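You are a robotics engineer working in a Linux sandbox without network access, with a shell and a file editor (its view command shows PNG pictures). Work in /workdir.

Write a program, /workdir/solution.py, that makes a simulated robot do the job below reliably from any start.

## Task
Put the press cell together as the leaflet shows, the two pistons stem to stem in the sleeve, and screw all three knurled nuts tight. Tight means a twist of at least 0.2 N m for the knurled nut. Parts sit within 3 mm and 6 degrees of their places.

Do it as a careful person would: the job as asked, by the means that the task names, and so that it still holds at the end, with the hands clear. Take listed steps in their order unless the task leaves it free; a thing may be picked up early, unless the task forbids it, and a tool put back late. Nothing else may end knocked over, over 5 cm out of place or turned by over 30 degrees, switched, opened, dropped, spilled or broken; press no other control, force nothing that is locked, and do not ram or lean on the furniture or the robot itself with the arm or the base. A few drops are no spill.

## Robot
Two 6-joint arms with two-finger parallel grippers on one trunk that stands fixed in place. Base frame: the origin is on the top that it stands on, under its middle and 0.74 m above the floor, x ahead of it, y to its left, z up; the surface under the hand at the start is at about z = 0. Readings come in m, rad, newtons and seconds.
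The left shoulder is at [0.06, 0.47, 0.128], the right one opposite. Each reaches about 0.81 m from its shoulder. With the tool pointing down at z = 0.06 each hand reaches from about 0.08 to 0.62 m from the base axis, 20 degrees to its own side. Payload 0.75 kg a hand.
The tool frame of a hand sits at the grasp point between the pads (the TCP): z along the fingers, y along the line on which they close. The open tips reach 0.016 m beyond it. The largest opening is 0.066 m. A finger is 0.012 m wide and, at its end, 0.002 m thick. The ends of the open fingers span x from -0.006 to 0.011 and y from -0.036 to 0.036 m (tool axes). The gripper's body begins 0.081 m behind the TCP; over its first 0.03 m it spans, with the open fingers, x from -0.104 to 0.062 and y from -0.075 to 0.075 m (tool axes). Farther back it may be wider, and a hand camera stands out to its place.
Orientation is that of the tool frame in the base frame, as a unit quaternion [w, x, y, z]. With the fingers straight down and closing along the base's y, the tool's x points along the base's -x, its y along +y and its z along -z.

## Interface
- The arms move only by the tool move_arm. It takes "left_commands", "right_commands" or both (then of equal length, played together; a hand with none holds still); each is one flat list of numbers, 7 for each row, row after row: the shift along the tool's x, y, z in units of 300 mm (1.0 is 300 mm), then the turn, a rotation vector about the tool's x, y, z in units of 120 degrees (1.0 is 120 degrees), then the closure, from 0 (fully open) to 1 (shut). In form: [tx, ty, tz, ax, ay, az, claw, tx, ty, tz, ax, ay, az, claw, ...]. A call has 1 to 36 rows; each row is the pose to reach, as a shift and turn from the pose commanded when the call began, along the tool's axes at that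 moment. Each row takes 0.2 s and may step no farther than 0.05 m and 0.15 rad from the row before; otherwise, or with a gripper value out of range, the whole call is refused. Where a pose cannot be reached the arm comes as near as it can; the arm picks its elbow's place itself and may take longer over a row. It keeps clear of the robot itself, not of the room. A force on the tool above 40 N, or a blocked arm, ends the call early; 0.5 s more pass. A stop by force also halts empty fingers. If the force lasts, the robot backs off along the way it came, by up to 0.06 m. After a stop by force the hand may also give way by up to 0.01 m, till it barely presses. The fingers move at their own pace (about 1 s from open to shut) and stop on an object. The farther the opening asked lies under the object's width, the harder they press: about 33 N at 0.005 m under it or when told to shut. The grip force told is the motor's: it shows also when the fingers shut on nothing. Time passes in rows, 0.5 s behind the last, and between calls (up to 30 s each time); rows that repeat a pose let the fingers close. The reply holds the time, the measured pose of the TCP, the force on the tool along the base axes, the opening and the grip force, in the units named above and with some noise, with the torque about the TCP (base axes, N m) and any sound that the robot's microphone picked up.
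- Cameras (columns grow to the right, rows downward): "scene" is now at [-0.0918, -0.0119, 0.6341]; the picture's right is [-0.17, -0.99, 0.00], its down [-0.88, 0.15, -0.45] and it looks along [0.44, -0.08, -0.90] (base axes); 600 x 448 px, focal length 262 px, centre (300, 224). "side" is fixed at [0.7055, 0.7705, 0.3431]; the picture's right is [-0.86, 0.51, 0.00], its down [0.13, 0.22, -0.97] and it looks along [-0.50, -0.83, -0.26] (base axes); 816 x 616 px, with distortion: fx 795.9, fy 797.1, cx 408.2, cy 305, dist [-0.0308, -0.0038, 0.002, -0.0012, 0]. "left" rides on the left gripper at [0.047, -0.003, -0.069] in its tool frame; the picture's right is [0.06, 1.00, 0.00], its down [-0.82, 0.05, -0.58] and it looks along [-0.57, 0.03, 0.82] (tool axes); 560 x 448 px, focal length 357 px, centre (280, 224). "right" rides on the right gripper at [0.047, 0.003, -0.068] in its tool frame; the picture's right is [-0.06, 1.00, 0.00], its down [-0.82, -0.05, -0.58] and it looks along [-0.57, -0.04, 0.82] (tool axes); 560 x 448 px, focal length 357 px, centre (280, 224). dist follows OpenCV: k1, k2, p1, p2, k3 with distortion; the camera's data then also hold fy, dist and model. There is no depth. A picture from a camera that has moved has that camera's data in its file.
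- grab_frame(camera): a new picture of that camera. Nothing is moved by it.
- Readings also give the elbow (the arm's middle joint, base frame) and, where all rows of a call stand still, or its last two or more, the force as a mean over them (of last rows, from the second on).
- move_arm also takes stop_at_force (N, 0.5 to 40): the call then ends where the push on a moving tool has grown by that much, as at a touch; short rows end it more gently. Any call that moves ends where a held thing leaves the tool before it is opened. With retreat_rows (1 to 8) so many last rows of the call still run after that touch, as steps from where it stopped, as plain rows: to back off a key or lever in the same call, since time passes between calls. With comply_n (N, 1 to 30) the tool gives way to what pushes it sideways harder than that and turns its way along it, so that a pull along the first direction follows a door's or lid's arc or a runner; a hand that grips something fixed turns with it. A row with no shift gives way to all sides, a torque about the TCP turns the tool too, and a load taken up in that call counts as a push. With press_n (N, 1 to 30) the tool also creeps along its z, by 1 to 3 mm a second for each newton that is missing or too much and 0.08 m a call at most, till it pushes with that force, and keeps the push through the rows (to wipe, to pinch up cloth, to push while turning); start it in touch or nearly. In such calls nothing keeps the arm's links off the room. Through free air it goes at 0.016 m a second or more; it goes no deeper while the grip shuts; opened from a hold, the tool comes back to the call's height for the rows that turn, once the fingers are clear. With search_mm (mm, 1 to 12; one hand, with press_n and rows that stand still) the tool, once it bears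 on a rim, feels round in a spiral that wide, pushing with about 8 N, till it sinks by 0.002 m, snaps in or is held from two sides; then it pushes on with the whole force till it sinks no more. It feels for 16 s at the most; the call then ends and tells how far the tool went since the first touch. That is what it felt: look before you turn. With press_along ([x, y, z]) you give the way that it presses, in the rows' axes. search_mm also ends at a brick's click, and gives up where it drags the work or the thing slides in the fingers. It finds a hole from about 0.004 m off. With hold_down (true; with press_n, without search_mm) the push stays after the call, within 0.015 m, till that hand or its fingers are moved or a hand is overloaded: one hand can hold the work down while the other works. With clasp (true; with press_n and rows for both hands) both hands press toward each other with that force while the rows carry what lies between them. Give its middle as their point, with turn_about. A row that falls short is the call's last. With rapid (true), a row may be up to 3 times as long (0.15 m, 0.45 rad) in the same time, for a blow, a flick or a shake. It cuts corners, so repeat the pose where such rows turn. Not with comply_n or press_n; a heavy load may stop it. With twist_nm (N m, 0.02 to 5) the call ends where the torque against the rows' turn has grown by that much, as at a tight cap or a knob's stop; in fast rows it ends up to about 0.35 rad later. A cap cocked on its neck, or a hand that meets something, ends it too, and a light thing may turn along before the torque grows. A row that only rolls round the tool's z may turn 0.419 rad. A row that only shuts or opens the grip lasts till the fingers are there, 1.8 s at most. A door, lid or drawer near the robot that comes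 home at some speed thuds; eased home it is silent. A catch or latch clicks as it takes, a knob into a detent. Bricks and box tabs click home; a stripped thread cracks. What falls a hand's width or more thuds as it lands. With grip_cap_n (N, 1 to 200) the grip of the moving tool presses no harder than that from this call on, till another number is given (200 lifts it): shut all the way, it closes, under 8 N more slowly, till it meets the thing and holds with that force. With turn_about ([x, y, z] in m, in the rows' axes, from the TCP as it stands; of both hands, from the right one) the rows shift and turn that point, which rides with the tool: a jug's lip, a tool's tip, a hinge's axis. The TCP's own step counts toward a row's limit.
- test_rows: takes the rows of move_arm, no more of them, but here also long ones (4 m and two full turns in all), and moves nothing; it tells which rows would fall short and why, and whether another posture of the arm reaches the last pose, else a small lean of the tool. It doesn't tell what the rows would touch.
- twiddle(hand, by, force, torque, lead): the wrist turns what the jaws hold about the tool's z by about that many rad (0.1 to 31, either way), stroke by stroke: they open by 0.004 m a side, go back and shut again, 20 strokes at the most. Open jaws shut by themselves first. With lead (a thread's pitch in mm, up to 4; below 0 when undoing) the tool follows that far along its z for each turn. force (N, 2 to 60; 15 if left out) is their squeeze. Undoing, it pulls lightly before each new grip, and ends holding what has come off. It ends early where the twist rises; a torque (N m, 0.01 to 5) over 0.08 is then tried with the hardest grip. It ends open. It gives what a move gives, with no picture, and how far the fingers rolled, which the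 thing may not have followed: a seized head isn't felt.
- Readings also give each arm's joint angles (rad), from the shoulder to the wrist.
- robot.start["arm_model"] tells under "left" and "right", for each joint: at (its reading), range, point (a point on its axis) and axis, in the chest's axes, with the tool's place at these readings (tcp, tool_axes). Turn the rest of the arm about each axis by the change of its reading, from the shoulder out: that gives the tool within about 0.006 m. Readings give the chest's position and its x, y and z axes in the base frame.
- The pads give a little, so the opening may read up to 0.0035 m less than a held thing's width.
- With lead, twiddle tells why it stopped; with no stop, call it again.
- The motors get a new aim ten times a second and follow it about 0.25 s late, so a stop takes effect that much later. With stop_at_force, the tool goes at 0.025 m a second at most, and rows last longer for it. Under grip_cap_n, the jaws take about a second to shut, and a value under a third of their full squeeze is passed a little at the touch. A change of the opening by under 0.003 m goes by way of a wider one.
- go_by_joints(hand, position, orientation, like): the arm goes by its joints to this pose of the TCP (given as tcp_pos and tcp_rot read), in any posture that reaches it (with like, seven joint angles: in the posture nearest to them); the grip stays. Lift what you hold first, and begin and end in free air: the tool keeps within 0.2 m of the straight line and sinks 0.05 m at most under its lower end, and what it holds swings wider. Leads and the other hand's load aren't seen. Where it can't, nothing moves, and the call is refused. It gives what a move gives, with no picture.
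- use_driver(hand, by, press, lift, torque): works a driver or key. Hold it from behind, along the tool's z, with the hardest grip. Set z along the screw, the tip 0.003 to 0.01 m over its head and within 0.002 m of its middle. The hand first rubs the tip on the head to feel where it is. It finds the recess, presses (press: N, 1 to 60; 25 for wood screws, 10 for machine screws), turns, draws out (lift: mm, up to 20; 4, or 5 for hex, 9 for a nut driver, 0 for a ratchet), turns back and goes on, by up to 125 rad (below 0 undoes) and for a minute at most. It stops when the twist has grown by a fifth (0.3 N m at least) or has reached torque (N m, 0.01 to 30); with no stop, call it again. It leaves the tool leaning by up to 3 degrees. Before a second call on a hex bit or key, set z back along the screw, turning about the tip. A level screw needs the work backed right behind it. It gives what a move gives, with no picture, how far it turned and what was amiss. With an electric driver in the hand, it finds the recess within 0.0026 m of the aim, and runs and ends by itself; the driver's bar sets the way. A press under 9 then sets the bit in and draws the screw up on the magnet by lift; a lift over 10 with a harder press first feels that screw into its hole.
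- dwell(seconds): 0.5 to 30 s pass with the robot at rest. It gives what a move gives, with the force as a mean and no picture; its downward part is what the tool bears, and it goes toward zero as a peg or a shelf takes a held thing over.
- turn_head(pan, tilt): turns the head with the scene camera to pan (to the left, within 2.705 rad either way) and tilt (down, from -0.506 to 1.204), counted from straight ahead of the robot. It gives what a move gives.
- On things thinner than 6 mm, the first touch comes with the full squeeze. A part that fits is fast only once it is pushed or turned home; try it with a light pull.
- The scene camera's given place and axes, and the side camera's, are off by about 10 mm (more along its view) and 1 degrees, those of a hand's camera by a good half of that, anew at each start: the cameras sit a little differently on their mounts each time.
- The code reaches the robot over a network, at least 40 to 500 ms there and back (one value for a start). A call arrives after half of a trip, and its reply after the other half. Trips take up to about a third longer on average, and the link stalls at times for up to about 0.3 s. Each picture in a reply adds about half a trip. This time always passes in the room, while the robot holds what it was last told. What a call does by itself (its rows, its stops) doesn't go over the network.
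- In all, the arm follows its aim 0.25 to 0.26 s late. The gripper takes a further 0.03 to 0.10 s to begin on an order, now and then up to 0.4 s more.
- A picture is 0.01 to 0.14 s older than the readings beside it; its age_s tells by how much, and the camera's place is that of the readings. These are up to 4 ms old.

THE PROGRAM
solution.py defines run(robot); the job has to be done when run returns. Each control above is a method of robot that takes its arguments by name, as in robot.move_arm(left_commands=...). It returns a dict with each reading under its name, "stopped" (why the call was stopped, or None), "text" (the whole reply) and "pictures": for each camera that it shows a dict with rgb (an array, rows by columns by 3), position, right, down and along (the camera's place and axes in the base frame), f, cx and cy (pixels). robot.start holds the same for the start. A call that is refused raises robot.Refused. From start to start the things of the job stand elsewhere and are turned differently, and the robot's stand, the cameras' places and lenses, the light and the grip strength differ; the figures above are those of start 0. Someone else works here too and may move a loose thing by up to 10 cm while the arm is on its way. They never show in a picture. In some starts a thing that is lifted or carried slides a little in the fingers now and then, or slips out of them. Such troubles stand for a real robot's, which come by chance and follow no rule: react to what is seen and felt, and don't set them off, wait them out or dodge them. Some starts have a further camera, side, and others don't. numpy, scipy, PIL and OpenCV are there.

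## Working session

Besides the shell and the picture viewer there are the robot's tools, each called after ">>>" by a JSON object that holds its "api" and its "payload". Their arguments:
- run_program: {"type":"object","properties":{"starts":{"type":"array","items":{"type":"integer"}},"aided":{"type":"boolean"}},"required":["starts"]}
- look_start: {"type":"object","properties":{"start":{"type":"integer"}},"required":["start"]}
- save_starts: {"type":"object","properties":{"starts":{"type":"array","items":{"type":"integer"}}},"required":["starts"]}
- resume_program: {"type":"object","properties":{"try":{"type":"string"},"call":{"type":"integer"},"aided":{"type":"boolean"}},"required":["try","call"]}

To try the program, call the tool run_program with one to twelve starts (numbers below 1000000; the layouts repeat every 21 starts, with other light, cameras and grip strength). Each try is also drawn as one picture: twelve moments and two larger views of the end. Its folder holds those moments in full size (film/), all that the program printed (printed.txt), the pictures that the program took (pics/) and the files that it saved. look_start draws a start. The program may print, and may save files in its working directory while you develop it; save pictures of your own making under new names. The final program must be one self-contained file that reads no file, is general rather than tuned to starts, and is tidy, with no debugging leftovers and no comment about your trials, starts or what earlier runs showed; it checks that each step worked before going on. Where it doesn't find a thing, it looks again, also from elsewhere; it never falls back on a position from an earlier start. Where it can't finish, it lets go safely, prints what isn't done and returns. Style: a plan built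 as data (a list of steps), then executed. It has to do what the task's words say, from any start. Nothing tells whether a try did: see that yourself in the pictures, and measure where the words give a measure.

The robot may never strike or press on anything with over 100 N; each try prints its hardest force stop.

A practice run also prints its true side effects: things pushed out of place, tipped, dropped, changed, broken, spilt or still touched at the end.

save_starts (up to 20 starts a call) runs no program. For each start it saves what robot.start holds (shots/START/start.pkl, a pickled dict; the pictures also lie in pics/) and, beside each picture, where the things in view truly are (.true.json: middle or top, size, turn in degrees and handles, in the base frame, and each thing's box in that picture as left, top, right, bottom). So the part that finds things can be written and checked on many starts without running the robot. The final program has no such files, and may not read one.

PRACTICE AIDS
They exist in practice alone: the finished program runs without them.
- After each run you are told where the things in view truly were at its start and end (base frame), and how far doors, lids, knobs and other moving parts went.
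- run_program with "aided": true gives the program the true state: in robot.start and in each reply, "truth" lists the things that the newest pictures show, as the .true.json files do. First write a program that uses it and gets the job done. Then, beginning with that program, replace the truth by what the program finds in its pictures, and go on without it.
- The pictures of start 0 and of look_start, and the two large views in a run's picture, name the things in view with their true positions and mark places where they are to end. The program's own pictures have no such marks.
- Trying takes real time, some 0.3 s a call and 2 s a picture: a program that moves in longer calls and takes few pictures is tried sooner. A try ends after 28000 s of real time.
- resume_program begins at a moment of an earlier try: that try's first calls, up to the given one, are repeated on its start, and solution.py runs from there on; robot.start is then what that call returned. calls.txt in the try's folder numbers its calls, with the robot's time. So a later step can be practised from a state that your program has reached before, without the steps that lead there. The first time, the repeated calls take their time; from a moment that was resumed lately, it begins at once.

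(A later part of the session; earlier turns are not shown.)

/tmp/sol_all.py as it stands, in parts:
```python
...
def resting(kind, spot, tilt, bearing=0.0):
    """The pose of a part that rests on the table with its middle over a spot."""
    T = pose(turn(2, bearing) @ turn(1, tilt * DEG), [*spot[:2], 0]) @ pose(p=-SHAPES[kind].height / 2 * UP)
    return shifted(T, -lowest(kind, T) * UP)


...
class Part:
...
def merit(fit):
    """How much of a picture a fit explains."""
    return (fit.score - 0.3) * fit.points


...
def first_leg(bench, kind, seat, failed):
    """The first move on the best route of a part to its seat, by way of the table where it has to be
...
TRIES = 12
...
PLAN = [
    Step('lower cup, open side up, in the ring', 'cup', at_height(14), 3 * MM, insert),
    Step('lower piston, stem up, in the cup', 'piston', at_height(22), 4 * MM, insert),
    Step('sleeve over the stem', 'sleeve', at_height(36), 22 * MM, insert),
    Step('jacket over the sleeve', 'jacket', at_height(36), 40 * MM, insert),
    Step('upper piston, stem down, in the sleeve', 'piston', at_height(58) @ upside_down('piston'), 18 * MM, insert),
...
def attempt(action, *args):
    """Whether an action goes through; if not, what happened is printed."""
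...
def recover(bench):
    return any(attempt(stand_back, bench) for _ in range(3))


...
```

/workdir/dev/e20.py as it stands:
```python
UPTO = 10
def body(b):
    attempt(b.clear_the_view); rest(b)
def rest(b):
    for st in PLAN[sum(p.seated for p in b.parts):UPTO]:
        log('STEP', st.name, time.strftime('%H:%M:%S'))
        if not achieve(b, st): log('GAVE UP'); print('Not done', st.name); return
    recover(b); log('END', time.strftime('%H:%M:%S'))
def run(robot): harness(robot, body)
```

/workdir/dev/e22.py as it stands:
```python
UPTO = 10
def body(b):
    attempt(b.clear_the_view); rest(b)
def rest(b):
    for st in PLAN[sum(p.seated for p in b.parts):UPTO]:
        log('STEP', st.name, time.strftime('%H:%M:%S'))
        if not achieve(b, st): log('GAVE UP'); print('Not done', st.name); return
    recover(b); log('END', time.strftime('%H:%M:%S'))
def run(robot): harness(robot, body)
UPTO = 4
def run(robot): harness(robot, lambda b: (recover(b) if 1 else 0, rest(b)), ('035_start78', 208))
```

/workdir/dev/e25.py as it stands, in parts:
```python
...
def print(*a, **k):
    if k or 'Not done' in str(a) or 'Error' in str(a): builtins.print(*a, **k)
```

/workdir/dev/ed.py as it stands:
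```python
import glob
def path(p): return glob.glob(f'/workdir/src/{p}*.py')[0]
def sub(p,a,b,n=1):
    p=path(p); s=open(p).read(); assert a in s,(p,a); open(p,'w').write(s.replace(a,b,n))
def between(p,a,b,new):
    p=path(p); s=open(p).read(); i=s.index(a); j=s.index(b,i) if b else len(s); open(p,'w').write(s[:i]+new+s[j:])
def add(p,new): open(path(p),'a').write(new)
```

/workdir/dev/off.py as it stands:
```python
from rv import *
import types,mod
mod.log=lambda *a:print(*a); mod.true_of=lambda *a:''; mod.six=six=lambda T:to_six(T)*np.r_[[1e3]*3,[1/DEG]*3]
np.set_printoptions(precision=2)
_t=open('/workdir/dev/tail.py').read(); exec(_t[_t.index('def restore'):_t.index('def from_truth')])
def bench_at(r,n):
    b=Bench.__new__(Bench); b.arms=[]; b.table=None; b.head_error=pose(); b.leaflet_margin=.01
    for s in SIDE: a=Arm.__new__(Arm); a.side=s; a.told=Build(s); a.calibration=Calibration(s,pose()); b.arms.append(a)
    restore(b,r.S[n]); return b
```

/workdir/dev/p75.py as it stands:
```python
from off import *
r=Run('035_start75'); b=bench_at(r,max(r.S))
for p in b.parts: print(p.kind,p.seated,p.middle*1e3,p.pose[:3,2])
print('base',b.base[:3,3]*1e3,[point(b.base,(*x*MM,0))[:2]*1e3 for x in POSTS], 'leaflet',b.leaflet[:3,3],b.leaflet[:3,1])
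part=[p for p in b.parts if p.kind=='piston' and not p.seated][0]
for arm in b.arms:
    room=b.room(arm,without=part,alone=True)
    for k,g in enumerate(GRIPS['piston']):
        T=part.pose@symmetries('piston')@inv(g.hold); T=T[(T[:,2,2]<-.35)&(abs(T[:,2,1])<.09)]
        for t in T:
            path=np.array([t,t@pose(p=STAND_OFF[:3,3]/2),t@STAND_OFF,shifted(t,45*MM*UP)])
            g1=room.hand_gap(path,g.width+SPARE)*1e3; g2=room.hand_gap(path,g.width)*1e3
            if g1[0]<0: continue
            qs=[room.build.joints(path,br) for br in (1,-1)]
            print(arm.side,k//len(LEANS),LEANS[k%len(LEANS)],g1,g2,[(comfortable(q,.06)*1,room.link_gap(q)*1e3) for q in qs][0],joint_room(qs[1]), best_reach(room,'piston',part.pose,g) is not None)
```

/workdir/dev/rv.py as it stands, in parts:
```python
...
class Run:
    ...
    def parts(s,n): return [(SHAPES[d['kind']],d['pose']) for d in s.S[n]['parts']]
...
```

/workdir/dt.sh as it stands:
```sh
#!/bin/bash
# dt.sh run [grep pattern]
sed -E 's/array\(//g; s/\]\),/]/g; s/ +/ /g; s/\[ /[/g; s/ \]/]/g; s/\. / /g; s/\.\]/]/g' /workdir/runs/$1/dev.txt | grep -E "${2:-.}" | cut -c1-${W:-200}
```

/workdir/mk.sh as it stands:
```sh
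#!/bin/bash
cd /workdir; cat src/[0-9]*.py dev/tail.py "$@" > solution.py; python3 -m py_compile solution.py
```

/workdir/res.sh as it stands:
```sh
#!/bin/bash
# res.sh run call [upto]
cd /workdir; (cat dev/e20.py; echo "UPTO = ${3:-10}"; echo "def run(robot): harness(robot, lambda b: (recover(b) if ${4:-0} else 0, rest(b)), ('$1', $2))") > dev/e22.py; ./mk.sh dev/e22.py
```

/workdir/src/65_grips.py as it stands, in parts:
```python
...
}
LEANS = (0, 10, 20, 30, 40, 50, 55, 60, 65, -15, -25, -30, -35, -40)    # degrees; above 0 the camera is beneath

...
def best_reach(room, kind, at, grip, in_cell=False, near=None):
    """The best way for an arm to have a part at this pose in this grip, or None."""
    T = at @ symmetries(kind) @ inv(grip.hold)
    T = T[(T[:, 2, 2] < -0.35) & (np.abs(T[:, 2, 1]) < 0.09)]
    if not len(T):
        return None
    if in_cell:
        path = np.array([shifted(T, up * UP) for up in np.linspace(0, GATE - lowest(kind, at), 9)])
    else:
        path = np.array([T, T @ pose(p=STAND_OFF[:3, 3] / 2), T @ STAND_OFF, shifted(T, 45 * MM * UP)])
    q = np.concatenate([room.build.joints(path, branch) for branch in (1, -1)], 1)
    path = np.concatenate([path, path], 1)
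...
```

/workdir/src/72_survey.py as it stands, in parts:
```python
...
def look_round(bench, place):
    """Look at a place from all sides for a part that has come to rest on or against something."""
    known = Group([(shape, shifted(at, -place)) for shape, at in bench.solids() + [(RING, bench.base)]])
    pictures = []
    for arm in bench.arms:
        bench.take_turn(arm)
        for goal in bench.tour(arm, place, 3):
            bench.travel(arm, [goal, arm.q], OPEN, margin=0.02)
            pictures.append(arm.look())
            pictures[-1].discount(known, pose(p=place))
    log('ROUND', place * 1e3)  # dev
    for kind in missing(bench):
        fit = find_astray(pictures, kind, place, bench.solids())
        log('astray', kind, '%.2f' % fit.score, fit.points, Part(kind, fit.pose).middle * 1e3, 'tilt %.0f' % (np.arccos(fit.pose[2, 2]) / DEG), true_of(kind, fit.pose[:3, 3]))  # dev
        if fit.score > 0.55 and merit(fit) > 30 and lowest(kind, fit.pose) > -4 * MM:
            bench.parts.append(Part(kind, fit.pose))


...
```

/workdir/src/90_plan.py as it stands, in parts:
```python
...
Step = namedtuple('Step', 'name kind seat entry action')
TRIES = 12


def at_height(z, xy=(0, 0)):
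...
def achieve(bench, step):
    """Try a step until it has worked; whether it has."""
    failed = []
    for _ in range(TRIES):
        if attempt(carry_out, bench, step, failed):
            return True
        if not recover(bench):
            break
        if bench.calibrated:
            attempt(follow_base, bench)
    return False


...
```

>>> {"api": "run_program", "payload": {"starts": [84,85,86,87,88,89,90,91,92,93,94,95], "aided": true}}

```text
start 84: the program ran to its end; ended at 1489 s after 647 calls; force stops 0; side effects: none; picture: runs/043_start84/film.png
truly, at the start (base frame, m): press cell base middle [0.256, -0.127, 0.062], turned 60.0 degrees; insulating cup middle [0.11, 0.005, 0.006], turned 88.0 degrees; cell piston middle [0.042, -0.23, 0.018], turned 99.0 degrees; pellet sleeve middle [-0.005, -0.292, 0.02], turned -13.0 degrees; steel jacket middle [0.304, -0.26, 0.015], turned -162.0 degrees; cell piston middle [0.385, 0.025, 0.018], turned 40.0 degrees; insulating cup middle [0.284, 0.0, 0.006], turned 117.0 degrees; three-armed top plate middle [0.147, 0.224, 0.006], turned -88.0 degrees; knurled nut middle [0.325, 0.15, 0.009], turned 78.0 degrees; knurled nut middle [0.04, 0.075, 0.009], turned 115.0 degrees; knurled nut middle [0.22, 0.363, 0.009], turned -88.0 degrees
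truly, at the end (base frame, m): press cell base middle [0.255, -0.128, 0.062], turned 60.0 degrees; insulating cup middle [0.255, -0.129, 0.02], turned 79.0 degrees; cell piston middle [0.255, -0.129, 0.04], turned 34.0 degrees; pellet sleeve middle [0.255, -0.128, 0.056], turned -91.0 degrees; steel jacket middle [0.255, -0.128, 0.051], turned -172.0 degrees; cell piston middle [0.256, -0.128, 0.076], turned -41.0 degrees; insulating cup middle [0.256, -0.129, 0.096], turned 103.0 degrees; three-armed top plate middle [0.255, -0.139, 0.108], turned -180.0 degrees; knurled nut middle [0.216, -0.107, 0.123], turned -156.0 degrees; knurled nut middle [0.293, -0.106, 0.123], turned -115.0 degrees; knurled nut middle [0.255, -0.172, 0.123], turned -10.0 degrees

start 85: the program ran to its end; ended at 1424 s after 703 calls; force stops 0; side effects: none; picture: runs/043_start85/film.png
truly, at the start (base frame, m): press cell base middle [0.066, -0.228, 0.062], turned 172.0 degrees; insulating cup middle [-0.043, -0.096, 0.006], turned 26.0 degrees; cell piston middle [0.196, -0.031, 0.018], turned 10.0 degrees; pellet sleeve middle [0.058, 0.131, 0.02], turned -142.0 degrees; steel jacket middle [0.181, 0.119, 0.015], turned -87.0 degrees; cell piston middle [0.134, -0.133, 0.018], turned -109.0 degrees; insulating cup middle [0.297, -0.062, 0.006], turned -81.0 degrees; three-armed top plate middle [0.38, -0.138, 0.006], turned -154.0 degrees; knurled nut middle [0.486, -0.058, 0.009], turned 136.0 degrees; knurled nut middle [0.215, -0.162, 0.009], turned 165.0 degrees; knurled nut middle [0.365, -0.361, 0.009], turned 13.0 degrees; leaflet middle [0.384, 0.194, 0.133], turned -39.0 degrees
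truly, at the end (base frame, m): press cell base middle [0.066, -0.23, 0.062], turned 170.0 degrees; insulating cup middle [0.066, -0.23, 0.02], turned -1.0 degrees; cell piston middle [0.066, -0.229, 0.076], turned -102.0 degrees; pellet sleeve middle [0.066, -0.229, 0.056], turned -20.0 degrees; steel jacket middle [0.066, -0.229, 0.051], turned 144.0 degrees; cell piston middle [0.066, -0.229, 0.04], turned -46.0 degrees; insulating cup middle [0.066, -0.23, 0.096], turned 27.0 degrees; three-armed top plate middle [0.063, -0.239, 0.108], turned 169.0 degrees; knurled nut middle [0.107, -0.215, 0.123], turned -42.0 degrees; knurled nut middle [0.058, -0.273, 0.123], turned -17.0 degrees; knurled nut middle [0.032, -0.201, 0.123], turned -127.0 degrees; leaflet middle [0.384, 0.194, 0.133], turned -39.0 degrees

start 86: the program ran to its end; ended at 1372 s after 664 calls; force stops 0; side effects: none; picture: runs/043_start86/film.png
truly, at the start (base frame, m): press cell base middle [0.162, -0.064, 0.062], turned 117.0 degrees; insulating cup middle [0.402, 0.13, 0.006], turned 133.0 degrees; cell piston middle [0.341, 0.305, 0.018], turned 127.0 degrees; pellet sleeve middle [0.451, 0.026, 0.02], turned 15.0 degrees; steel jacket middle [0.219, 0.166, 0.015], turned -112.0 degrees; cell piston middle [0.391, -0.413, 0.018], turned 152.0 degrees; insulating cup middle [0.236, -0.251, 0.006], turned -127.0 degrees; three-armed top plate middle [0.349, -0.544, 0.006], turned 176.0 degrees; knurled nut middle [0.343, -0.149, 0.009], turned 118.0 degrees; knurled nut middle [0.199, -0.412, 0.009], turned 124.0 degrees; knurled nut middle [0.41, -0.309, 0.009], turned 46.0 degrees; leaflet middle [0.606, -0.158, 0.133], turned -86.0 degrees
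truly, at the end (base frame, m): press cell base middle [0.16, -0.068, 0.062], turned 115.0 degrees; insulating cup middle [0.16, -0.069, 0.096], turned 64.0 degrees; cell piston middle [0.16, -0.069, 0.04], turned -116.0 degrees; pellet sleeve middle [0.16, -0.069, 0.056], turned -24.0 degrees; steel jacket middle [0.16, -0.069, 0.051], turned 31.0 degrees; cell piston middle [0.16, -0.069, 0.076], turned 156.0 degrees; insulating cup middle [0.16, -0.068, 0.02], turned 142.0 degrees; three-armed top plate middle [0.169, -0.074, 0.108], turned -125.0 degrees; knurled nut middle [0.164, -0.025, 0.123], turned -59.0 degrees; knurled nut middle [0.196, -0.094, 0.123], turned -83.0 degrees; knurled nut middle [0.12, -0.087, 0.123], turned -115.0 degrees

start 87: the program ran to its end; ended at 671 s after 297 calls; force stops 0; side effects: none; picture: runs/043_start87/film.png
truly, at the start (base frame, m): press cell base middle [0.269, -0.036, 0.062], turned -57.0 degrees; insulating cup middle [0.231, 0.08, 0.006], turned 35.0 degrees; cell piston middle [0.074, -0.061, 0.018], turned 171.0 degrees; pellet sleeve middle [0.132, 0.107, 0.02], turned -4.0 degrees; steel jacket middle [0.112, 0.269, 0.015], turned -6.0 degrees; cell piston middle [0.436, -0.277, 0.018], turned -89.0 degrees; insulating cup middle [0.346, -0.136, 0.006], turned -53.0 degrees; three-armed top plate middle [0.18, -0.255, 0.006], turned -47.0 degrees; knurled nut middle [0.284, -0.342, 0.009], turned 114.0 degrees; knurled nut middle [0.464, -0.089, 0.009], turned -31.0 degrees; knurled nut middle [0.251, -0.178, 0.009], turned -164.0 degrees; leaflet middle [0.503, 0.101, 0.133], turned -48.0 degrees
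truly, at the end (base frame, m): press cell base middle [0.269, -0.037, 0.062], turned -57.0 degrees; insulating cup middle [0.27, -0.037, 0.02], turned 73.0 degrees; cell piston middle [0.278, -0.145, 0.012], turned 34.0 degrees; pellet sleeve middle [0.27, -0.037, 0.056], turned -130.0 degrees; steel jacket middle [0.27, -0.037, 0.051], turned -172.0 degrees; cell piston middle [0.27, -0.037, 0.04], turned -84.0 degrees; insulating cup middle [0.346, -0.136, 0.006], turned -53.0 degrees; three-armed top plate middle [0.18, -0.255, 0.006], turned -47.0 degrees; knurled nut middle [0.284, -0.342, 0.009], turned 114.0 degrees; knurled nut middle [0.464, -0.089, 0.009], turned -31.0 degrees; knurled nut middle [0.253, -0.18, 0.009], turned -168.0 degrees
Not done upper piston, stem down, in the sleeve

start 88: the program ran to its end; ended at 4785 s after 1368 calls; force stops 0; side effects: none; picture: runs/043_start88/film.png
truly, at the start (base frame, m): press cell base middle [0.331, -0.095, 0.062], turned -22.0 degrees; insulating cup middle [0.165, -0.075, 0.006], turned 17.0 degrees; cell piston middle [0.118, -0.004, 0.018], turned -44.0 degrees; pellet sleeve middle [0.055, -0.184, 0.02], turned -7.0 degrees; steel jacket middle [0.204, 0.036, 0.015], turned -115.0 degrees; cell piston middle [0.583, -0.452, 0.018], turned -118.0 degrees; insulating cup middle [0.368, -0.297, 0.006], turned -45.0 degrees; three-armed top plate middle [0.243, -0.365, 0.006], turned -97.0 degrees; knurled nut middle [0.344, -0.235, 0.009], turned 57.0 degrees; knurled nut middle [0.435, -0.456, 0.009], turned -22.0 degrees; knurled nut middle [0.421, -0.32, 0.009], turned 84.0 degrees; leaflet middle [0.496, 0.071, 0.133], turned -50.0 degrees
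truly, at the end (base frame, m): press cell base middle [0.331, -0.095, 0.062], turned -22.0 degrees; insulating cup middle [0.331, -0.095, 0.02], turned 158.0 degrees; cell piston middle [0.331, -0.094, 0.076], turned 116.0 degrees; pellet sleeve middle [0.331, -0.094, 0.056], turned -31.0 degrees; steel jacket middle [0.331, -0.094, 0.051], turned -101.0 degrees; cell piston middle [0.331, -0.094, 0.04], turned -108.0 degrees; insulating cup middle [0.331, -0.094, 0.096], turned 1.0 degrees; three-armed top plate middle [0.328, -0.244, 0.023], turned -125.0 degrees; knurled nut middle [0.341, -0.235, 0.011], turned 59.0 degrees; knurled nut middle [0.435, -0.456, 0.009], turned -22.0 degrees; knurled nut middle [0.421, -0.32, 0.009], turned 84.0 degrees
Not done top plate over the three posts

start 89: the program ran to its end; ended at 1742 s after 706 calls; force stops 0; side effects: none; picture: runs/043_start89/film.png
truly, at the start (base frame, m): press cell base middle [0.078, -0.113, 0.062], turned -110.0 degrees; insulating cup middle [0.202, -0.184, 0.006], turned 34.0 degrees; cell piston middle [0.212, -0.08, 0.018], turned -91.0 degrees; pellet sleeve middle [0.112, 0.1, 0.02], turned 145.0 degrees; steel jacket middle [0.245, 0.23, 0.015], turned 25.0 degrees; cell piston middle [0.56, -0.339, 0.018], turned -46.0 degrees; insulating cup middle [0.334, -0.25, 0.006], turned -44.0 degrees; three-armed top plate middle [0.407, -0.184, 0.006], turned 55.0 degrees; knurled nut middle [0.273, -0.425, 0.009], turned -114.0 degrees; knurled nut middle [0.447, -0.349, 0.009], turned 21.0 degrees; knurled nut middle [0.354, -0.436, 0.009], turned -129.0 degrees
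truly, at the end (base frame, m): press cell base middle [0.076, -0.117, 0.062], turned -112.0 degrees; insulating cup middle [0.076, -0.117, 0.02], turned 137.0 degrees; cell piston middle [0.076, -0.117, 0.04], turned -60.0 degrees; pellet sleeve middle [0.076, -0.117, 0.056], turned -58.0 degrees; steel jacket middle [0.076, -0.117, 0.051], turned -122.0 degrees; cell piston middle [0.076, -0.117, 0.076], turned 12.0 degrees; insulating cup middle [0.076, -0.117, 0.096], turned 21.0 degrees; three-armed top plate middle [0.074, -0.106, 0.108], turned 8.0 degrees; knurled nut middle [0.07, -0.073, 0.123], turned -19.0 degrees; knurled nut middle [0.041, -0.143, 0.123], turned -113.0 degrees; knurled nut middle [0.116, -0.133, 0.123], turned 8.0 degrees

start 90: the program ran to its end; ended at 1393 s after 627 calls; force stops 0; side effects: ssc spider was dropped, not set down; ssc nut1 was dropped, not set down; ssc piston0 was dropped, not set down; picture: runs/043_start90/film.png
truly, at the start (base frame, m): press cell base middle [0.237, -0.376, 0.062], turned 100.0 degrees; insulating cup middle [0.268, 0.123, 0.006], turned 23.0 degrees; cell piston middle [0.169, -0.075, 0.018], turned -55.0 degrees; pellet sleeve middle [0.16, -0.235, 0.02], turned 78.0 degrees; steel jacket middle [0.186, -0.01, 0.015], turned -157.0 degrees; cell piston middle [0.278, -0.1, 0.018], turned -31.0 degrees; insulating cup middle [0.405, -0.195, 0.006], turned -30.0 degrees; three-armed top plate middle [0.573, -0.342, 0.006], turned 22.0 degrees; knurled nut middle [0.377, -0.103, 0.009], turned 137.0 degrees; knurled nut middle [0.402, -0.42, 0.009], turned -125.0 degrees; knurled nut middle [0.361, -0.477, 0.009], turned -1.0 degrees
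truly, at the end (base frame, m): press cell base middle [0.232, -0.379, 0.062], turned 101.0 degrees; insulating cup middle [0.232, -0.379, 0.02], turned 106.0 degrees; cell piston middle [0.232, -0.38, 0.076], turned -107.0 degrees; pellet sleeve middle [0.232, -0.38, 0.056], turned 67.0 degrees; steel jacket middle [0.232, -0.38, 0.051], turned 179.0 degrees; cell piston middle [0.232, -0.379, 0.04], turned -69.0 degrees; insulating cup middle [0.232, -0.38, 0.096], turned -3.0 degrees; three-armed top plate middle [0.235, -0.368, 0.108], turned -19.0 degrees; knurled nut middle [0.261, -0.412, 0.123], turned -103.0 degrees; knurled nut middle [0.247, -0.337, 0.123], turned 167.0 degrees; knurled nut middle [0.189, -0.387, 0.123], turned -179.0 degrees

start 91: the program ran to its end; ended at 1535 s after 660 calls; force stops 0; side effects: none; picture: runs/043_start91/film.png
truly, at the start (base frame, m): press cell base middle [0.27, -0.044, 0.062], turned -77.0 degrees; insulating cup middle [0.171, 0.199, 0.006], turned 61.0 degrees; cell piston middle [0.115, -0.131, 0.018], turned -36.0 degrees; pellet sleeve middle [0.103, -0.03, 0.02], turned 162.0 degrees; steel jacket middle [0.124, 0.038, 0.015], turned -70.0 degrees; cell piston middle [0.437, -0.132, 0.018], turned -154.0 degrees; insulating cup middle [0.202, -0.153, 0.006], turned -49.0 degrees; three-armed top plate middle [0.189, -0.297, 0.006], turned 160.0 degrees; knurled nut middle [0.366, -0.174, 0.009], turned 55.0 degrees; knurled nut middle [0.358, -0.296, 0.009], turned -95.0 degrees; knurled nut middle [0.478, -0.327, 0.009], turned -163.0 degrees; leaflet middle [0.463, 0.057, 0.133], turned -41.0 degrees
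truly, at the end (base frame, m): press cell base middle [0.27, -0.049, 0.062], turned -79.0 degrees; insulating cup middle [0.27, -0.049, 0.02], turned 114.0 degrees; cell piston middle [0.271, -0.049, 0.076], turned -100.0 degrees; pellet sleeve middle [0.271, -0.049, 0.056], turned 120.0 degrees; steel jacket middle [0.271, -0.049, 0.051], turned 143.0 degrees; cell piston middle [0.271, -0.049, 0.04], turned -128.0 degrees; insulating cup middle [0.271, -0.049, 0.096], turned 143.0 degrees; three-armed top plate middle [0.267, -0.058, 0.108], turned 161.0 degrees; knurled nut middle [0.255, -0.09, 0.123], turned -143.0 degrees; knurled nut middle [0.241, -0.016, 0.123], turned 93.0 degrees; knurled nut middle [0.313, -0.041, 0.123], turned -5.0 degrees

start 92: the program ran to its end; ended at 1464 s after 702 calls; force stops 0; side effects: ssc piston0 was dropped, not set down; ssc spider was dropped, not set down; ssc jacket was dropped, not set down; picture: runs/043_start92/film.png
truly, at the start (base frame, m): press cell base middle [0.46, 0.25, 0.062], turned -76.0 degrees; insulating cup middle [0.489, -0.03, 0.006], turned -103.0 degrees; cell piston middle [0.223, 0.181, 0.018], turned -35.0 degrees; pellet sleeve middle [0.24, 0.014, 0.02], turned 117.0 degrees; steel jacket middle [0.179, -0.076, 0.015], turned 87.0 degrees; cell piston middle [0.516, -0.243, 0.018], turned -6.0 degrees; insulating cup middle [0.374, -0.243, 0.006], turned -55.0 degrees; three-armed top plate middle [0.499, -0.543, 0.006], turned -150.0 degrees; knurled nut middle [0.253, -0.241, 0.009], turned 99.0 degrees; knurled nut middle [0.507, -0.296, 0.009], turned 66.0 degrees; knurled nut middle [0.11, -0.27, 0.009], turned 105.0 degrees
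truly, at the end (base frame, m): press cell base middle [0.458, 0.249, 0.062], turned -77.0 degrees; insulating cup middle [0.458, 0.249, 0.02], turned -43.0 degrees; cell piston middle [0.459, 0.249, 0.04], turned 66.0 degrees; pellet sleeve middle [0.458, 0.249, 0.056], turned -97.0 degrees; steel jacket middle [0.458, 0.249, 0.051], turned 28.0 degrees; cell piston middle [0.458, 0.249, 0.076], turned -12.0 degrees; insulating cup middle [0.458, 0.249, 0.096], turned -2.0 degrees; three-armed top plate middle [0.468, 0.251, 0.108], turned -77.0 degrees; knurled nut middle [0.428, 0.282, 0.123], turned -56.0 degrees; knurled nut middle [0.501, 0.259, 0.123], turned -68.0 degrees; knurled nut middle [0.445, 0.207, 0.123], turned -82.0 degrees

start 93: the program ran to its end; ended at 6219 s after 1765 calls; force stops 0; side effects: none; picture: runs/043_start93/film.png
truly, at the start (base frame, m): press cell base middle [0.137, -0.114, 0.062], turned 50.0 degrees; insulating cup middle [-0.022, 0.228, 0.006], turned -16.0 degrees; cell piston middle [0.284, -0.034, 0.018], turned -154.0 degrees; pellet sleeve middle [0.097, 0.269, 0.02], turned 131.0 degrees; steel jacket middle [0.147, 0.029, 0.015], turned -62.0 degrees; cell piston middle [0.49, -0.213, 0.018], turned -129.0 degrees; insulating cup middle [0.201, -0.219, 0.006], turned -73.0 degrees; three-armed top plate middle [0.375, -0.35, 0.006], turned -125.0 degrees; knurled nut middle [0.419, -0.174, 0.009], turned 90.0 degrees; knurled nut middle [0.303, -0.157, 0.009], turned 108.0 degrees; knurled nut middle [0.47, -0.151, 0.009], turned 8.0 degrees; leaflet middle [0.44, 0.123, 0.133], turned -42.0 degrees
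truly, at the end (base frame, m): press cell base middle [0.137, -0.114, 0.062], turned 50.0 degrees; insulating cup middle [0.137, -0.114, 0.02], turned 46.0 degrees; cell piston middle [0.137, -0.114, 0.04], turned -127.0 degrees; pellet sleeve middle [0.057, -0.024, 0.02], turned -42.0 degrees; steel jacket middle [0.147, 0.029, 0.015], turned -62.0 degrees; cell piston middle [0.49, -0.213, 0.018], turned -129.0 degrees; insulating cup middle [0.201, -0.219, 0.006], turned -73.0 degrees; three-armed top plate middle [0.375, -0.35, 0.006], turned -125.0 degrees; knurled nut middle [0.419, -0.174, 0.009], turned 90.0 degrees; knurled nut middle [0.303, -0.157, 0.009], turned 108.0 degrees; knurled nut middle [0.47, -0.151, 0.009], turned 8.0 degrees; leaflet middle [0.44, 0.123, 0.133], turned -42.0 degrees
Not done sleeve over the stem

start 94: the program ran to its end; ended at 1766 s after 728 calls; force stops 0; side effects: none; picture: runs/043_start94/film.png
truly, at the start (base frame, m): press cell base middle [0.175, -0.191, 0.062], turned -49.0 degrees; insulating cup middle [0.219, -0.064, 0.006], turned -45.0 degrees; cell piston middle [0.102, 0.004, 0.018], turned 101.0 degrees; pellet sleeve middle [0.308, 0.021, 0.02], turned -127.0 degrees; steel jacket middle [0.004, 0.111, 0.015], turned -154.0 degrees; cell piston middle [0.161, 0.061, 0.018], turned 42.0 degrees; insulating cup middle [0.35, -0.223, 0.006], turned -55.0 degrees; three-armed top plate middle [0.27, -0.357, 0.006], turned 81.0 degrees; knurled nut middle [0.595, -0.106, 0.009], turned 49.0 degrees; knurled nut middle [0.421, -0.09, 0.009], turned -34.0 degrees; knurled nut middle [0.38, -0.148, 0.009], turned -177.0 degrees; leaflet middle [0.41, 0.172, 0.133], turned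 -43.0 degrees
truly, at the end (base frame, m): press cell base middle [0.166, -0.189, 0.062], turned -57.0 degrees; insulating cup middle [0.166, -0.19, 0.02], turned 116.0 degrees; cell piston middle [0.165, -0.19, 0.076], turned -72.0 degrees; pellet sleeve middle [0.165, -0.19, 0.056], turned 83.0 degrees; steel jacket middle [0.165, -0.19, 0.051], turned -89.0 degrees; cell piston middle [0.165, -0.19, 0.04], turned -50.0 degrees; insulating cup middle [0.165, -0.19, 0.096], turned -8.0 degrees; three-armed top plate middle [0.166, -0.199, 0.108], turned -177.0 degrees; knurled nut middle [0.203, -0.165, 0.123], turned -50.0 degrees; knurled nut middle [0.168, -0.233, 0.123], turned 120.0 degrees; knurled nut middle [0.127, -0.169, 0.123], turned -2.0 degrees; leaflet middle [0.41, 0.172, 0.133], turned -43.0 degrees

start 95: the program ran to its end; ended at 1477 s after 749 calls; force stops 0; side effects: none; picture: runs/043_start95/film.png
truly, at the start (base frame, m): press cell base middle [0.262, 0.129, 0.062], turned 174.0 degrees; insulating cup middle [0.199, -0.077, 0.006], turned -11.0 degrees; cell piston middle [0.147, -0.328, 0.018], turned -145.0 degrees; pellet sleeve middle [0.09, -0.042, 0.02], turned 55.0 degrees; steel jacket middle [0.031, -0.226, 0.015], turned 63.0 degrees; cell piston middle [0.0, 0.25, 0.018], turned -81.0 degrees; insulating cup middle [0.155, 0.19, 0.006], turned 93.0 degrees; three-armed top plate middle [-0.056, 0.167, 0.006], turned -179.0 degrees; knurled nut middle [0.089, 0.193, 0.009], turned 144.0 degrees; knurled nut middle [0.09, 0.092, 0.009], turned 50.0 degrees; knurled nut middle [0.174, 0.26, 0.009], turned -77.0 degrees
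truly, at the end (base frame, m): press cell base middle [0.266, 0.133, 0.062], turned 170.0 degrees; insulating cup middle [0.266, 0.133, 0.02], turned 24.0 degrees; cell piston middle [0.266, 0.132, 0.076], turned 36.0 degrees; pellet sleeve middle [0.266, 0.132, 0.056], turned 27.0 degrees; steel jacket middle [0.266, 0.132, 0.051], turned 35.0 degrees; cell piston middle [0.266, 0.132, 0.04], turned -72.0 degrees; insulating cup middle [0.267, 0.132, 0.096], turned 116.0 degrees; three-armed top plate middle [0.275, 0.137, 0.108], turned -70.0 degrees; knurled nut middle [0.232, 0.161, 0.123], turned -45.0 degrees; knurled nut middle [0.307, 0.148, 0.123], turned -34.0 degrees; knurled nut middle [0.258, 0.09, 0.123], turned -174.0 degrees
```

```bash
cd /workdir; cat runs/043_start*/dev.txt | grep -c INJECT; grep -h "astray" runs/043_start{84,85,86,89,90,91,92,94,95}/dev.txt | sed 's/array//; s/  */ /g' | cut -c1-130; for s in 87 88 93; do echo == $s; W=170 ./dt.sh 043_start$s 'INJECT|astray|TROUBLE|found|GAVE|ROUND|inspect' | tac | awk '{print} /INJECT/{exit}' | tac | sed "s/\['.*//" | head -22 | uniq -f2 | head -${N:-17}; done
```

```text
34
[337 833s] astray cup 0.72 591 [228.1 -59.4 19.8] tilt 2 (([229., -63., 20.]), 0, -162.0)
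[367 949s] astray cup 0.79 306 [ 228.7 -193.1 20.3] tilt 179 (([ 223., -194., 20.]), 180, -54.0)
== 87
[217 450s] INJECT piston 9 16 [225.6 -147.4 100.9] from base 116
[217 450s] TROUBLE x 
[222 456s] inspect [272.5 -142.5 8]
[224 460s] found piston [271.7 -146.1 11.9] tilt 112 pis-0:0.61/39 ([278., -145., 12] 112, 34.0)
[224 460s] TROUBLE no arm can bring a piston to its seat 
[229 476s] inspect [272.5 -142.5 8]
[231 480s] found piston [271.8 -146 12.3] tilt 112 pis-0:0.67/45 cup-0:0.61/32 cup0:0.52/23 cup0:0.52/21 cup-0:0.52/17 ([278., -145., 12] 112, 34.0)
[231 480s] TROUBLE no arm can bring a piston to its seat 
[236 495s] inspect [272.5 -140 8]
[238 499s] found piston [272 -146.4 12.3] tilt 112 pis-0:0.63/42 ([278., -145., 12] 112, 34.0)
[238 499s] TROUBLE no arm can bring a piston to its seat 
[243 514s] inspect [272.5 -142.5 8]
[245 518s] found piston [271.6 -146.4 12.2] tilt 112 pis-0:0.67/41 ([278., -145., 12] 112, 34.0)
[245 518s] TROUBLE no arm can bring a piston to its seat 
[250 532s] inspect [272.5 -142.5 8]
[252 536s] found piston [274.9 -147.8 12.1] tilt 112 pis-0:0.54/32 ([278., -145., 12] 112, 34.0)
[252 536s] TROUBLE no arm can bring a piston to its seat 
== 88
[307 686s] INJECT plate 6 17 [323.6 -187.4 189.2] from base 92
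[307 686s] TROUBLE x 
[312 693s] inspect [372.5 -275 8]
[314 697s] inspect [297.5 -245 8]
[316 704s] inspect [320 -202.5 8]
[318 711s] inspect [412.5 -440 8]
[320 718s] inspect [-200 -292.5 8]
[322 728s] inspect [-200 345 8]
[328 751s] inspect [322.5 -200 8]
[330 755s] inspect [300 -240 8]
[332 760s] inspect [-200 -85 8]
[334 773s] inspect [-200 350 8]
[337 791s] inspect [-45 55 8]
[339 797s] inspect [262.5 -77.5 8]
[345 819s] inspect [370 -277.5 8]
[347 823s] inspect [315 -202.5 8]
[349 830s] inspect [295 -247.5 8]
== 93
[130 284s] INJECT sleeve 13 19 [98.5 -91.5 207] from base 37
[130 284s] TROUBLE x 
[135 292s] inspect [457.5 -800 8]
[137 296s] inspect [757.5 -502.5 8]
[139 302s] inspect [-200 -305 8]
[142 314s] inspect [387.5 -155 8]
[144 323s] inspect [662.5 -587.5 8]
[146 330s] inspect [590 -660 8]
[151 344s] inspect [-60 37.5 8]
[153 350s] inspect [202.5 -247.5 8]
[156 362s] inspect [155 -0 8]
[159 372s] inspect [-55 395 8]
[161 378s] inspect [300 -182.5 8]
[164 388s] inspect [385 -177.5 8]
[169 403s] inspect [460 -800 8]
[171 408s] inspect [757.5 -507.5 8]
[173 417s] inspect [-200 -295 8]
```

```bash
cd /workdir; W=150 ./dt.sh 043_start88 'astray|found|ROUND|rough' | head -14;  W=150 ./dt.sh 043_start93 'astray|found|ROUND' | head -6; cd dev; sed -e "s/035_start75/043_start87/; s/max(r.S))/224)/; s/if g1\[0\]<0/if g1[0]<-4/" -e '/^for p in b.parts: print/d' p75.py > p87.py; timeout 200 python3 p87.py | grep -v nan | cut -c1-150
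```

```text
[57 157s] found piston [121 -4.4 17.9] tilt 0 pis1:0.86/77 ([118., -4., 18] 0, -44.0)
[57 157s] found jacket [207.1 35 15] tilt 0 jac1:0.83/113 cup1:0.55/59 ([204., 36., 15] 0, -115.0)
[60 167s] found cup [167.7 -76.2 6.3] tilt 0 cup1:0.62/65 cup-1:0.68/37 jac1:0.52/36 pis-0:0.50/18 ([165., -75., 6] 0, 17.0)
[62 173s] found sleeve [58.2 -185 20.2] tilt 0 sle1:0.76/73 ([55., -184., 20] 0, -7.0)
[64 177s] found plate [235.1 -364.8 6.1] tilt 0 pla1:0.78/162 ([243., -365., 6] 0, -97.0)
[66 181s] found nut [424.3 -321.2 8.6] tilt 0 nut1:0.77/23 ([421., -320., 9] 0, 84.0)
[66 181s] found cup [369.7 -298.6 6.9] tilt 180 cup-1:0.78/58 ([368., -297., 6] 180, -45.0)
[68 184s] found nut [346.7 -236 8.8] tilt 0 nut1:0.81/25 ([344., -235., 9] 0, 57.0)
[70 188s] found nut [437.5 -457.8 8.8] tilt 0 nut1:0.83/29 ([435., -456., 9] 0, -22.0)
[72 192s] found piston [585.1 -453.2 18] tilt 0 pis1:0.74/53 ([583., -452., 18] 0, -118.0)
[99 246s] found cup [281.7 4.7 6.1] tilt 0 cup1:0.74/87 cup-1:0.74/46 jac1:0.50/31 cup-1:0.53/24 cup-1:0.51/23 ([279., 6., 6] 0, 66.0)
[152 357s] found piston [200.7 -27.8 18] tilt 0 pis1:0.69/51 ([197., -27., 18] 0, -55.0)
[385 948s] ROUND [333.8 -96.4 60]
[385 948s] rough 0.44 1273
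[49 124s] found sleeve [88.7 269.3 20.2] tilt 0 sle1:0.80/58 ([97., 269., 20] 0, 131.0)
[51 127s] found cup [-31.4 229 6] tilt 0 cup1:0.65/65 cup-1:0.62/30 pis-0:0.56/20 pis-0:0.51/19 pis-0:0.54/18 ([-22., 228., 6] 0, -16.0)
[53 133s] found jacket [137.8 28.1 15.1] tilt 0 jac1:0.82/73 ([147., 29., 15] 0, -62.0)
[56 142s] found piston [274.4 -35.1 18.2] tilt 0 pis1:0.69/49 ([284., -34., 18] 0, -154.0)
[58 148s] found nut [293.5 -157.5 8.7] tilt 0 nut1:0.83/23 ([303., -157., 9] 0, 108.0)
[60 151s] found nut [409.8 -174.7 8.8] tilt 0 nut1:0.81/23 ([419., -174., 9] 0, 90.0)
base [262.74 -37.67  -0.03] [array([223.54, -17.7 ]), array([265.06, -81.61]), array([299.64, -13.7 ])] leaflet [0.43 0.04 0.  ] [0.75 0.66 0.  ]
left 2 40 [-2.23 -4.09 -2.41 -3.71] [-2.04 -3.28 -3.34 -1.9 ] (array([1, 1, 1, 1]), array([38.7 , 40.35, 40.35, 40.35])) [0.26 0.3  0.3  0.28] False
left 2 -30 [-2.05 -3.63 -3.65 -3.72] [-2.05 -3.   -3.7  -0.93] (array([1, 1, 1, 1]), array([21.7 , 40.35, 40.35, 40.35])) [0.32 0.39 0.46 0.37] False
left 2 -35 [-2.84 -3.62 -2.37 -3.75] [-2.42 -3.22 -4.21 -2.14] (array([1, 1, 1, 1]), array([31.36, 40.35, 40.35, 40.35])) [0.29 0.36 0.4  0.33] False
left 2 -40 [-2.68 -3.46 -2.1  -3.99] [-2.25 -1.98 -3.29 -3.99] (array([1, 1, 1, 1]), array([40.35, 40.35, 40.35, 40.35])) [0.24 0.29 0.29 0.27] False
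right 1 65 [-3.61 12.   12.   12.  ] [-3.61 12.   12.   12.  ] (array([1, 1, 1, 1]), array([40.35, 40.35, 40.35, 40.35])) [0.24 0.38 0.49 0.63] False
right 2 40 [-2.23 -4.09 -2.41 -3.71] [-2.04 -3.28 -3.34 -1.9 ] (array([1, 1, 1, 1]), array([38.7 , 40.35, 40.35, 40.35])) [-0.01 -0.01 -0.01 -0.01] Fa
right 2 50 [-3.05 -3.23 -3.4  -2.28] [-3.05 -1.85 -4.76 -2.28] (array([1, 1, 1, 1]), array([40.35, 40.35, 40.35, 40.35])) [-0.03 -0.03 -0.03 -0.03] Fa
right 2 55 [-2.93 -4.32 -2.96 -1.77] [-2.93 -1.77 -2.96 -2.72] (array([1, 1, 1, 1]), array([40.35, 40.35, 40.35, 40.35])) [-0.04 -0.04 -0.04 -0.04] Fa
right 2 60 [ 0.22 -3.39 -1.4   1.61] [ 0.22 -3.39 -0.86  1.34] (array([1, 1, 1, 1]), array([40.35, 40.35, 40.35, 40.35])) [-0.05 -0.05 -0.05 -0.05] Fa
right 2 65 [0.74 1.68 6.48 6.63] [0.74 1.52 6.48 6.49] (array([1, 1, 1, 1]), array([40.35, 40.35, 40.35, 40.35])) [-0.06 -0.06 -0.06 -0.06] False
right 2 -30 [-2.05 -3.63 -3.65 -3.72] [-2.05 -3.   -3.7  -0.93] (array([1, 1, 1, 1]), array([ -7.96, -19.43, -32.74, -19.13])) [-0.01 -0.12 -0.24 -0.1
right 2 -35 [-2.84 -3.62 -2.37 -3.75] [-2.42 -3.22 -4.21 -2.14] (array([1, 1, 1, 1]), array([  3.13,  -7.  , -18.56,  -7.88])) [-0.   -0.   -0.11 -0.0
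right 2 -40 [-2.68 -3.46 -2.1  -3.99] [-2.25 -1.98 -3.29 -3.99] (array([1, 1, 1, 1]), array([13.51,  4.64, -5.39,  2.91])) [-0.01 -0.01 -0.01 -0.01] F
```

```bash
cd /workdir; W=150 ./dt.sh 043_start88 'astray|ROUND|TROUBLE' | head -12;  W=150 ./dt.sh 043_start93 'astray|ROUND' | head -6; cd dev; python3 - <<'E'
from ed import *
sub('65',"LEANS = (0, 10, 20, 30, 40, 50, 55, 60, 65, -15, -25, -30, -35, -40)    # degrees; above 0 the camera is beneath",
"""# Degrees between the fingers and the part's axis; above 0 the camera is beneath.
LEANS = (0, 10, 20, 30, 40, 50, 55, 60, 65, 85, -15, -25, -30, -35, -40, -65, -85)""")
E
cat > t2.py <<'E'
from off import *
import time
for name,n,k in (('043_start87',224,4),('035_start75',None,4)):
    r=Run(name); b=bench_at(r,n or max(r.S)); t=time.time(); first_leg(b,PLAN[k].kind,PLAN[k].seat,[]); print(time.time()-t)
r=Run('043_start93'); b=bench_at(r,140); b.parts.append(Part('sleeve',resting('sleeve',(.048,-.025),0)))
first_leg(b,'sleeve',PLAN[2].seat,[])
E
timeout 200 python3 t2.py 2>&1 | tail -12 | grep -v "^  "; N=2 timeout 380 python3 astr.py 043_start88 | cut -c1-150
```

```text
[92 232s] TROUBLE x ['carry_out', 'insert', 'arrive', 'bring', 'travel', 'follow', 'play']
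[145 345s] TROUBLE x ['carry_out', 'insert', 'arrive', 'bring', 'travel', 'follow', 'play']
[307 686s] TROUBLE x ['carry_out', 'insert', 'arrive', 'bring', 'travel', 'follow', 'play']
[385 948s] ROUND [333.8 -96.4 60]
[385 948s] astray plate 0.58 1007 [443.5 -2.8 0] tilt 47 ([328., -244., 23] 16, -125.0)
[404 1039s] ROUND [320 -202.5 8]
[404 1039s] astray plate 0.85 1460 [322.2 -239.1 20.3] tilt 16 ([328., -244., 23] 16, -125.0)
[404 1039s] TROUBLE no arm can bring a plate to its seat ['carry_out', 'first_leg']
[476 1303s] ROUND [333.8 -96.4 60]
[476 1303s] astray plate 0.63 937 [483.8 -55.1 1.1] tilt 49 ([328., -244., 23] 16, -125.0)
[500 1401s] ROUND [320 -202.5 8]
[500 1401s] astray plate 0.87 1660 [322.1 -239.3 20.3] tilt 17 ([328., -244., 23] 16, -125.0)
[200 517s] ROUND [127.4 -114.5 59.8]
[200 517s] astray sleeve 0.78 415 [47.5 -24.7 20.9] tilt 1 ([57., -24., 20] 180, -42.0)
[272 782s] ROUND [127.4 -114.5 59.8]
[272 782s] astray sleeve 0.31 385 [150.1 -151.2 148.2] tilt 59 ([57., -24., 20] 180, -42.0)
[294 876s] ROUND [387.5 -157.5 8]
[294 876s] astray sleeve 0.41 287 [465.4 -151.3 0.1] tilt 44 ([57., -24., 20] 180, -42.0)
leg piston [ 271.71 -146.13   11.91] right grip 2 -65 cost 5.5 3.8 0.0 None
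0.8570044040679932
leg piston [307.85  17.74  11.69] right grip 2 20 cost 5.3 3.5 0.0 None
0.5755879878997803
Traceback (most recent call last):
mod.Trouble: no arm can bring a sleeve to its seat
043_start88 [385 948s]    rough 0.44 1273
   rough 0.36 1322
    plate 0.52 982 [418.65   9.13  12.51] [0.56 0.46 0.69] 72s
043_start88 [404 1039s]    rough 0.85 1460
   rough 0.85 1460
    plate 0.85 1460 [ 322.16 -239.1    20.32] [-0.28  0.01  0.96] 67s
```

View /workdir/v/a.png

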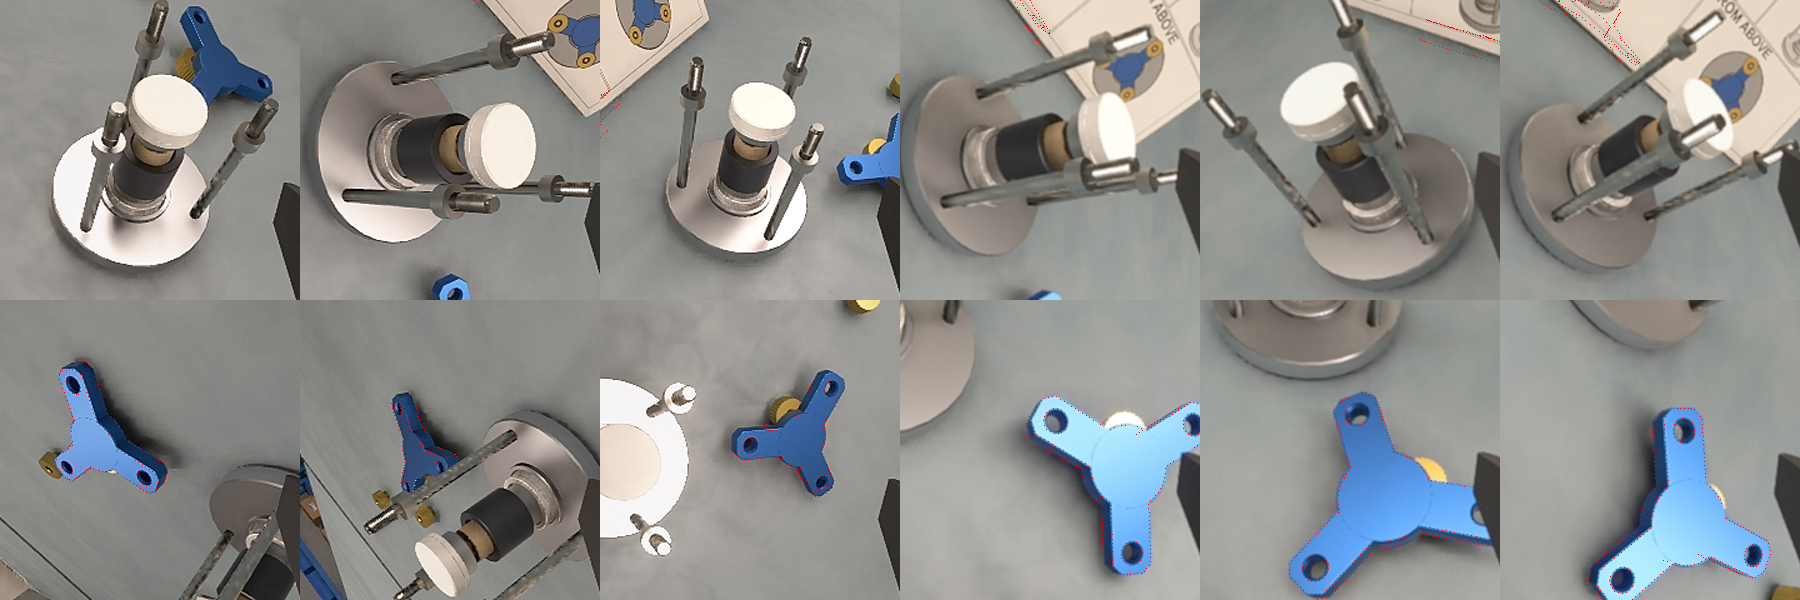

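```bash
cd /workdir/dev; python3 - <<'E'
from ed import *
sub('72','fit.score > 0.55 and merit(fit) > 30','fit.score > 0.64 and merit(fit) > 30')
sub('65','(np.abs(T[:, 2, 1]) < 0.09)]',"(np.abs(T[:, 2, 1]) < (0.3 if kind == 'plate' else 0.09))]")
sub('90','TRIES = 12\n','''TRIES = 12
SEARCHES = 4                                    # how many of the tries may end without a part found to take
''')
sub('90','''    for _ in range(TRIES):
        if attempt(carry_out, bench, step, failed):
            return True
        if not recover(bench):
''','''    for tries in range(1, TRIES + 1):
        if attempt(carry_out, bench, step, failed):
            return True
        if not recover(bench) or tries - len(failed) == SEARCHES:
''')
E
cd ..; ./res.sh 043_start88 307 8 1
```

```text
(no output)
```

>>> {"api": "resume_program", "payload": {"try": "043_start88", "call": 307, "aided": true}}

```text
start 88: the program ran to its end; ended at 1293 s after 204 calls; force stops 0; side effects: none; picture: runs/044_start88/film.png
truly, at the start (base frame, m): press cell base middle [0.331, -0.095, 0.062], turned -22.0 degrees; insulating cup middle [0.165, -0.075, 0.006], turned 17.0 degrees; cell piston middle [0.118, -0.004, 0.018], turned -44.0 degrees; pellet sleeve middle [0.055, -0.184, 0.02], turned -7.0 degrees; steel jacket middle [0.204, 0.036, 0.015], turned -115.0 degrees; cell piston middle [0.583, -0.452, 0.018], turned -118.0 degrees; insulating cup middle [0.368, -0.297, 0.006], turned -45.0 degrees; three-armed top plate middle [0.243, -0.365, 0.006], turned -97.0 degrees; knurled nut middle [0.344, -0.235, 0.009], turned 57.0 degrees; knurled nut middle [0.435, -0.456, 0.009], turned -22.0 degrees; knurled nut middle [0.421, -0.32, 0.009], turned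 84.0 degrees; leaflet middle [0.496, 0.071, 0.133], turned -50.0 degrees
truly, at the end (base frame, m): press cell base middle [0.329, -0.098, 0.062], turned -27.0 degrees; insulating cup middle [0.329, -0.097, 0.02], turned 153.0 degrees; cell piston middle [0.33, -0.097, 0.076], turned 111.0 degrees; pellet sleeve middle [0.329, -0.096, 0.056], turned -36.0 degrees; steel jacket middle [0.329, -0.097, 0.051], turned -106.0 degrees; cell piston middle [0.33, -0.097, 0.04], turned -113.0 degrees; insulating cup middle [0.33, -0.097, 0.096], turned -4.0 degrees; three-armed top plate middle [0.334, -0.088, 0.108], turned -27.0 degrees; knurled nut middle [0.285, -0.1, 0.123], turned -144.0 degrees; knurled nut middle [0.435, -0.456, 0.009], turned -22.0 degrees; knurled nut middle [0.421, -0.32, 0.009], turned 84.0 degrees
```

```bash
cd /workdir; W=150 ./dt.sh 044_start88 'astray|TROUBLE|leg|sight|hold|seated' | head -24; ./res.sh 043_start87 217 5 1
```

```text
[380 934s] astray plate 0.57 854 [477.8 -58.9 7.1] tilt 44 ([328., -244., 23] 16, -125.0)
[406 1035s] astray plate 0.85 1625 [321.9 -239.2 20.4] tilt 16 ([328., -244., 23] 16, -125.0)
[406 1035s] leg plate [321.9 -239.2 20.4] right grip 0 10 cost 2.5 2.6 0.0 None
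[408 1068s] sight plate 0.77 415 [0.3 -0.2 -0] [322.2 -239.4 20.3] ([328., -244., 23] 16, -125.0)
[410 1072s] sight plate 0.76 282 [-0.4 -0.1 -0.1] [321.7 -239.5 20.3] ([328., -244., 23] 16, -125.0)
[412 1075s] sight plate 0.72 394 [0.4 0.1 0] [322.1 -239.4 20.3] ([328., -244., 23] 16, -125.0)
[415 1079s] hold plate 0.85 180 [-0.2 0.1 -0.1 0 0.2 -0.1] loose 0.85 [-0.2 0.1 -0.2 0.1 0.3 -0.1] w 21.3
[417 1085s] hold plate 0.75 179 [0.1 -0 -0 -0 0.1 -0] loose 0.76 [0.2 -0 -0.1 -0.1 0.1 -0] w 21.3
[419 1088s] hold plate 0.76 179 [-0 0 0 -0.1 0 -0] loose 0.77 [-0 0 0 -0.1 0 -0] w 21.3
[428 1105s] seated? plate 0.68 337 free 0.71 [0.7 0.4 -0.2 -1 0.3 0] ([335., -85., 108] 0, -22.0) ([331., -95., 62] 0, -22.0)
[428 1105s] leg nut [346.7 -236 8.8] right grip 0 0 cost 2.5 19.5 0.0 None
[430 1112s] sight nut 0.83 56 [0.1 0 -0.2] [346.9 -236 8.6] ([344., -235., 9] 0, 57.0)
[432 1117s] sight nut 0.77 66 [0.6 0.3 -0.8] [347.4 -235.7 7.9] ([344., -235., 9] 0, 57.0)
[435 1122s] sight nut 0.60 95 [-0.2 0.2 0.4] [347.2 -235.5 8.3] ([344., -235., 9] 0, 57.0)
[438 1125s] hold nut 0.67 44 [-0.1 -0.1 0.4 -0.1 0.2 0] loose 0.68 [-0.2 -0.1 0.6 -0.3 0.2 0] w 23.9
[440 1129s] hold nut 0.67 47 [0.3 0.1 -0.2 0.2 0.5 -0] loose 0.68 [0.6 0.1 -0.7 0.4 1.6 -0] w 23.9
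[443 1136s] hold nut 0.64 47 [0 -0.1 -0.1 0.1 0.1 0] loose 0.66 [0.3 -0 -0.5 0.3 0.7 -0] w 23.9
[510 1287s] seated? nut 0.69 54 free 0.76 [-0.6 -1.2 -0.2 -1.5 0.5 0] ([285., -100., 123] 0, -144.0) ([329., -98., 62] 0, -27.0)
```

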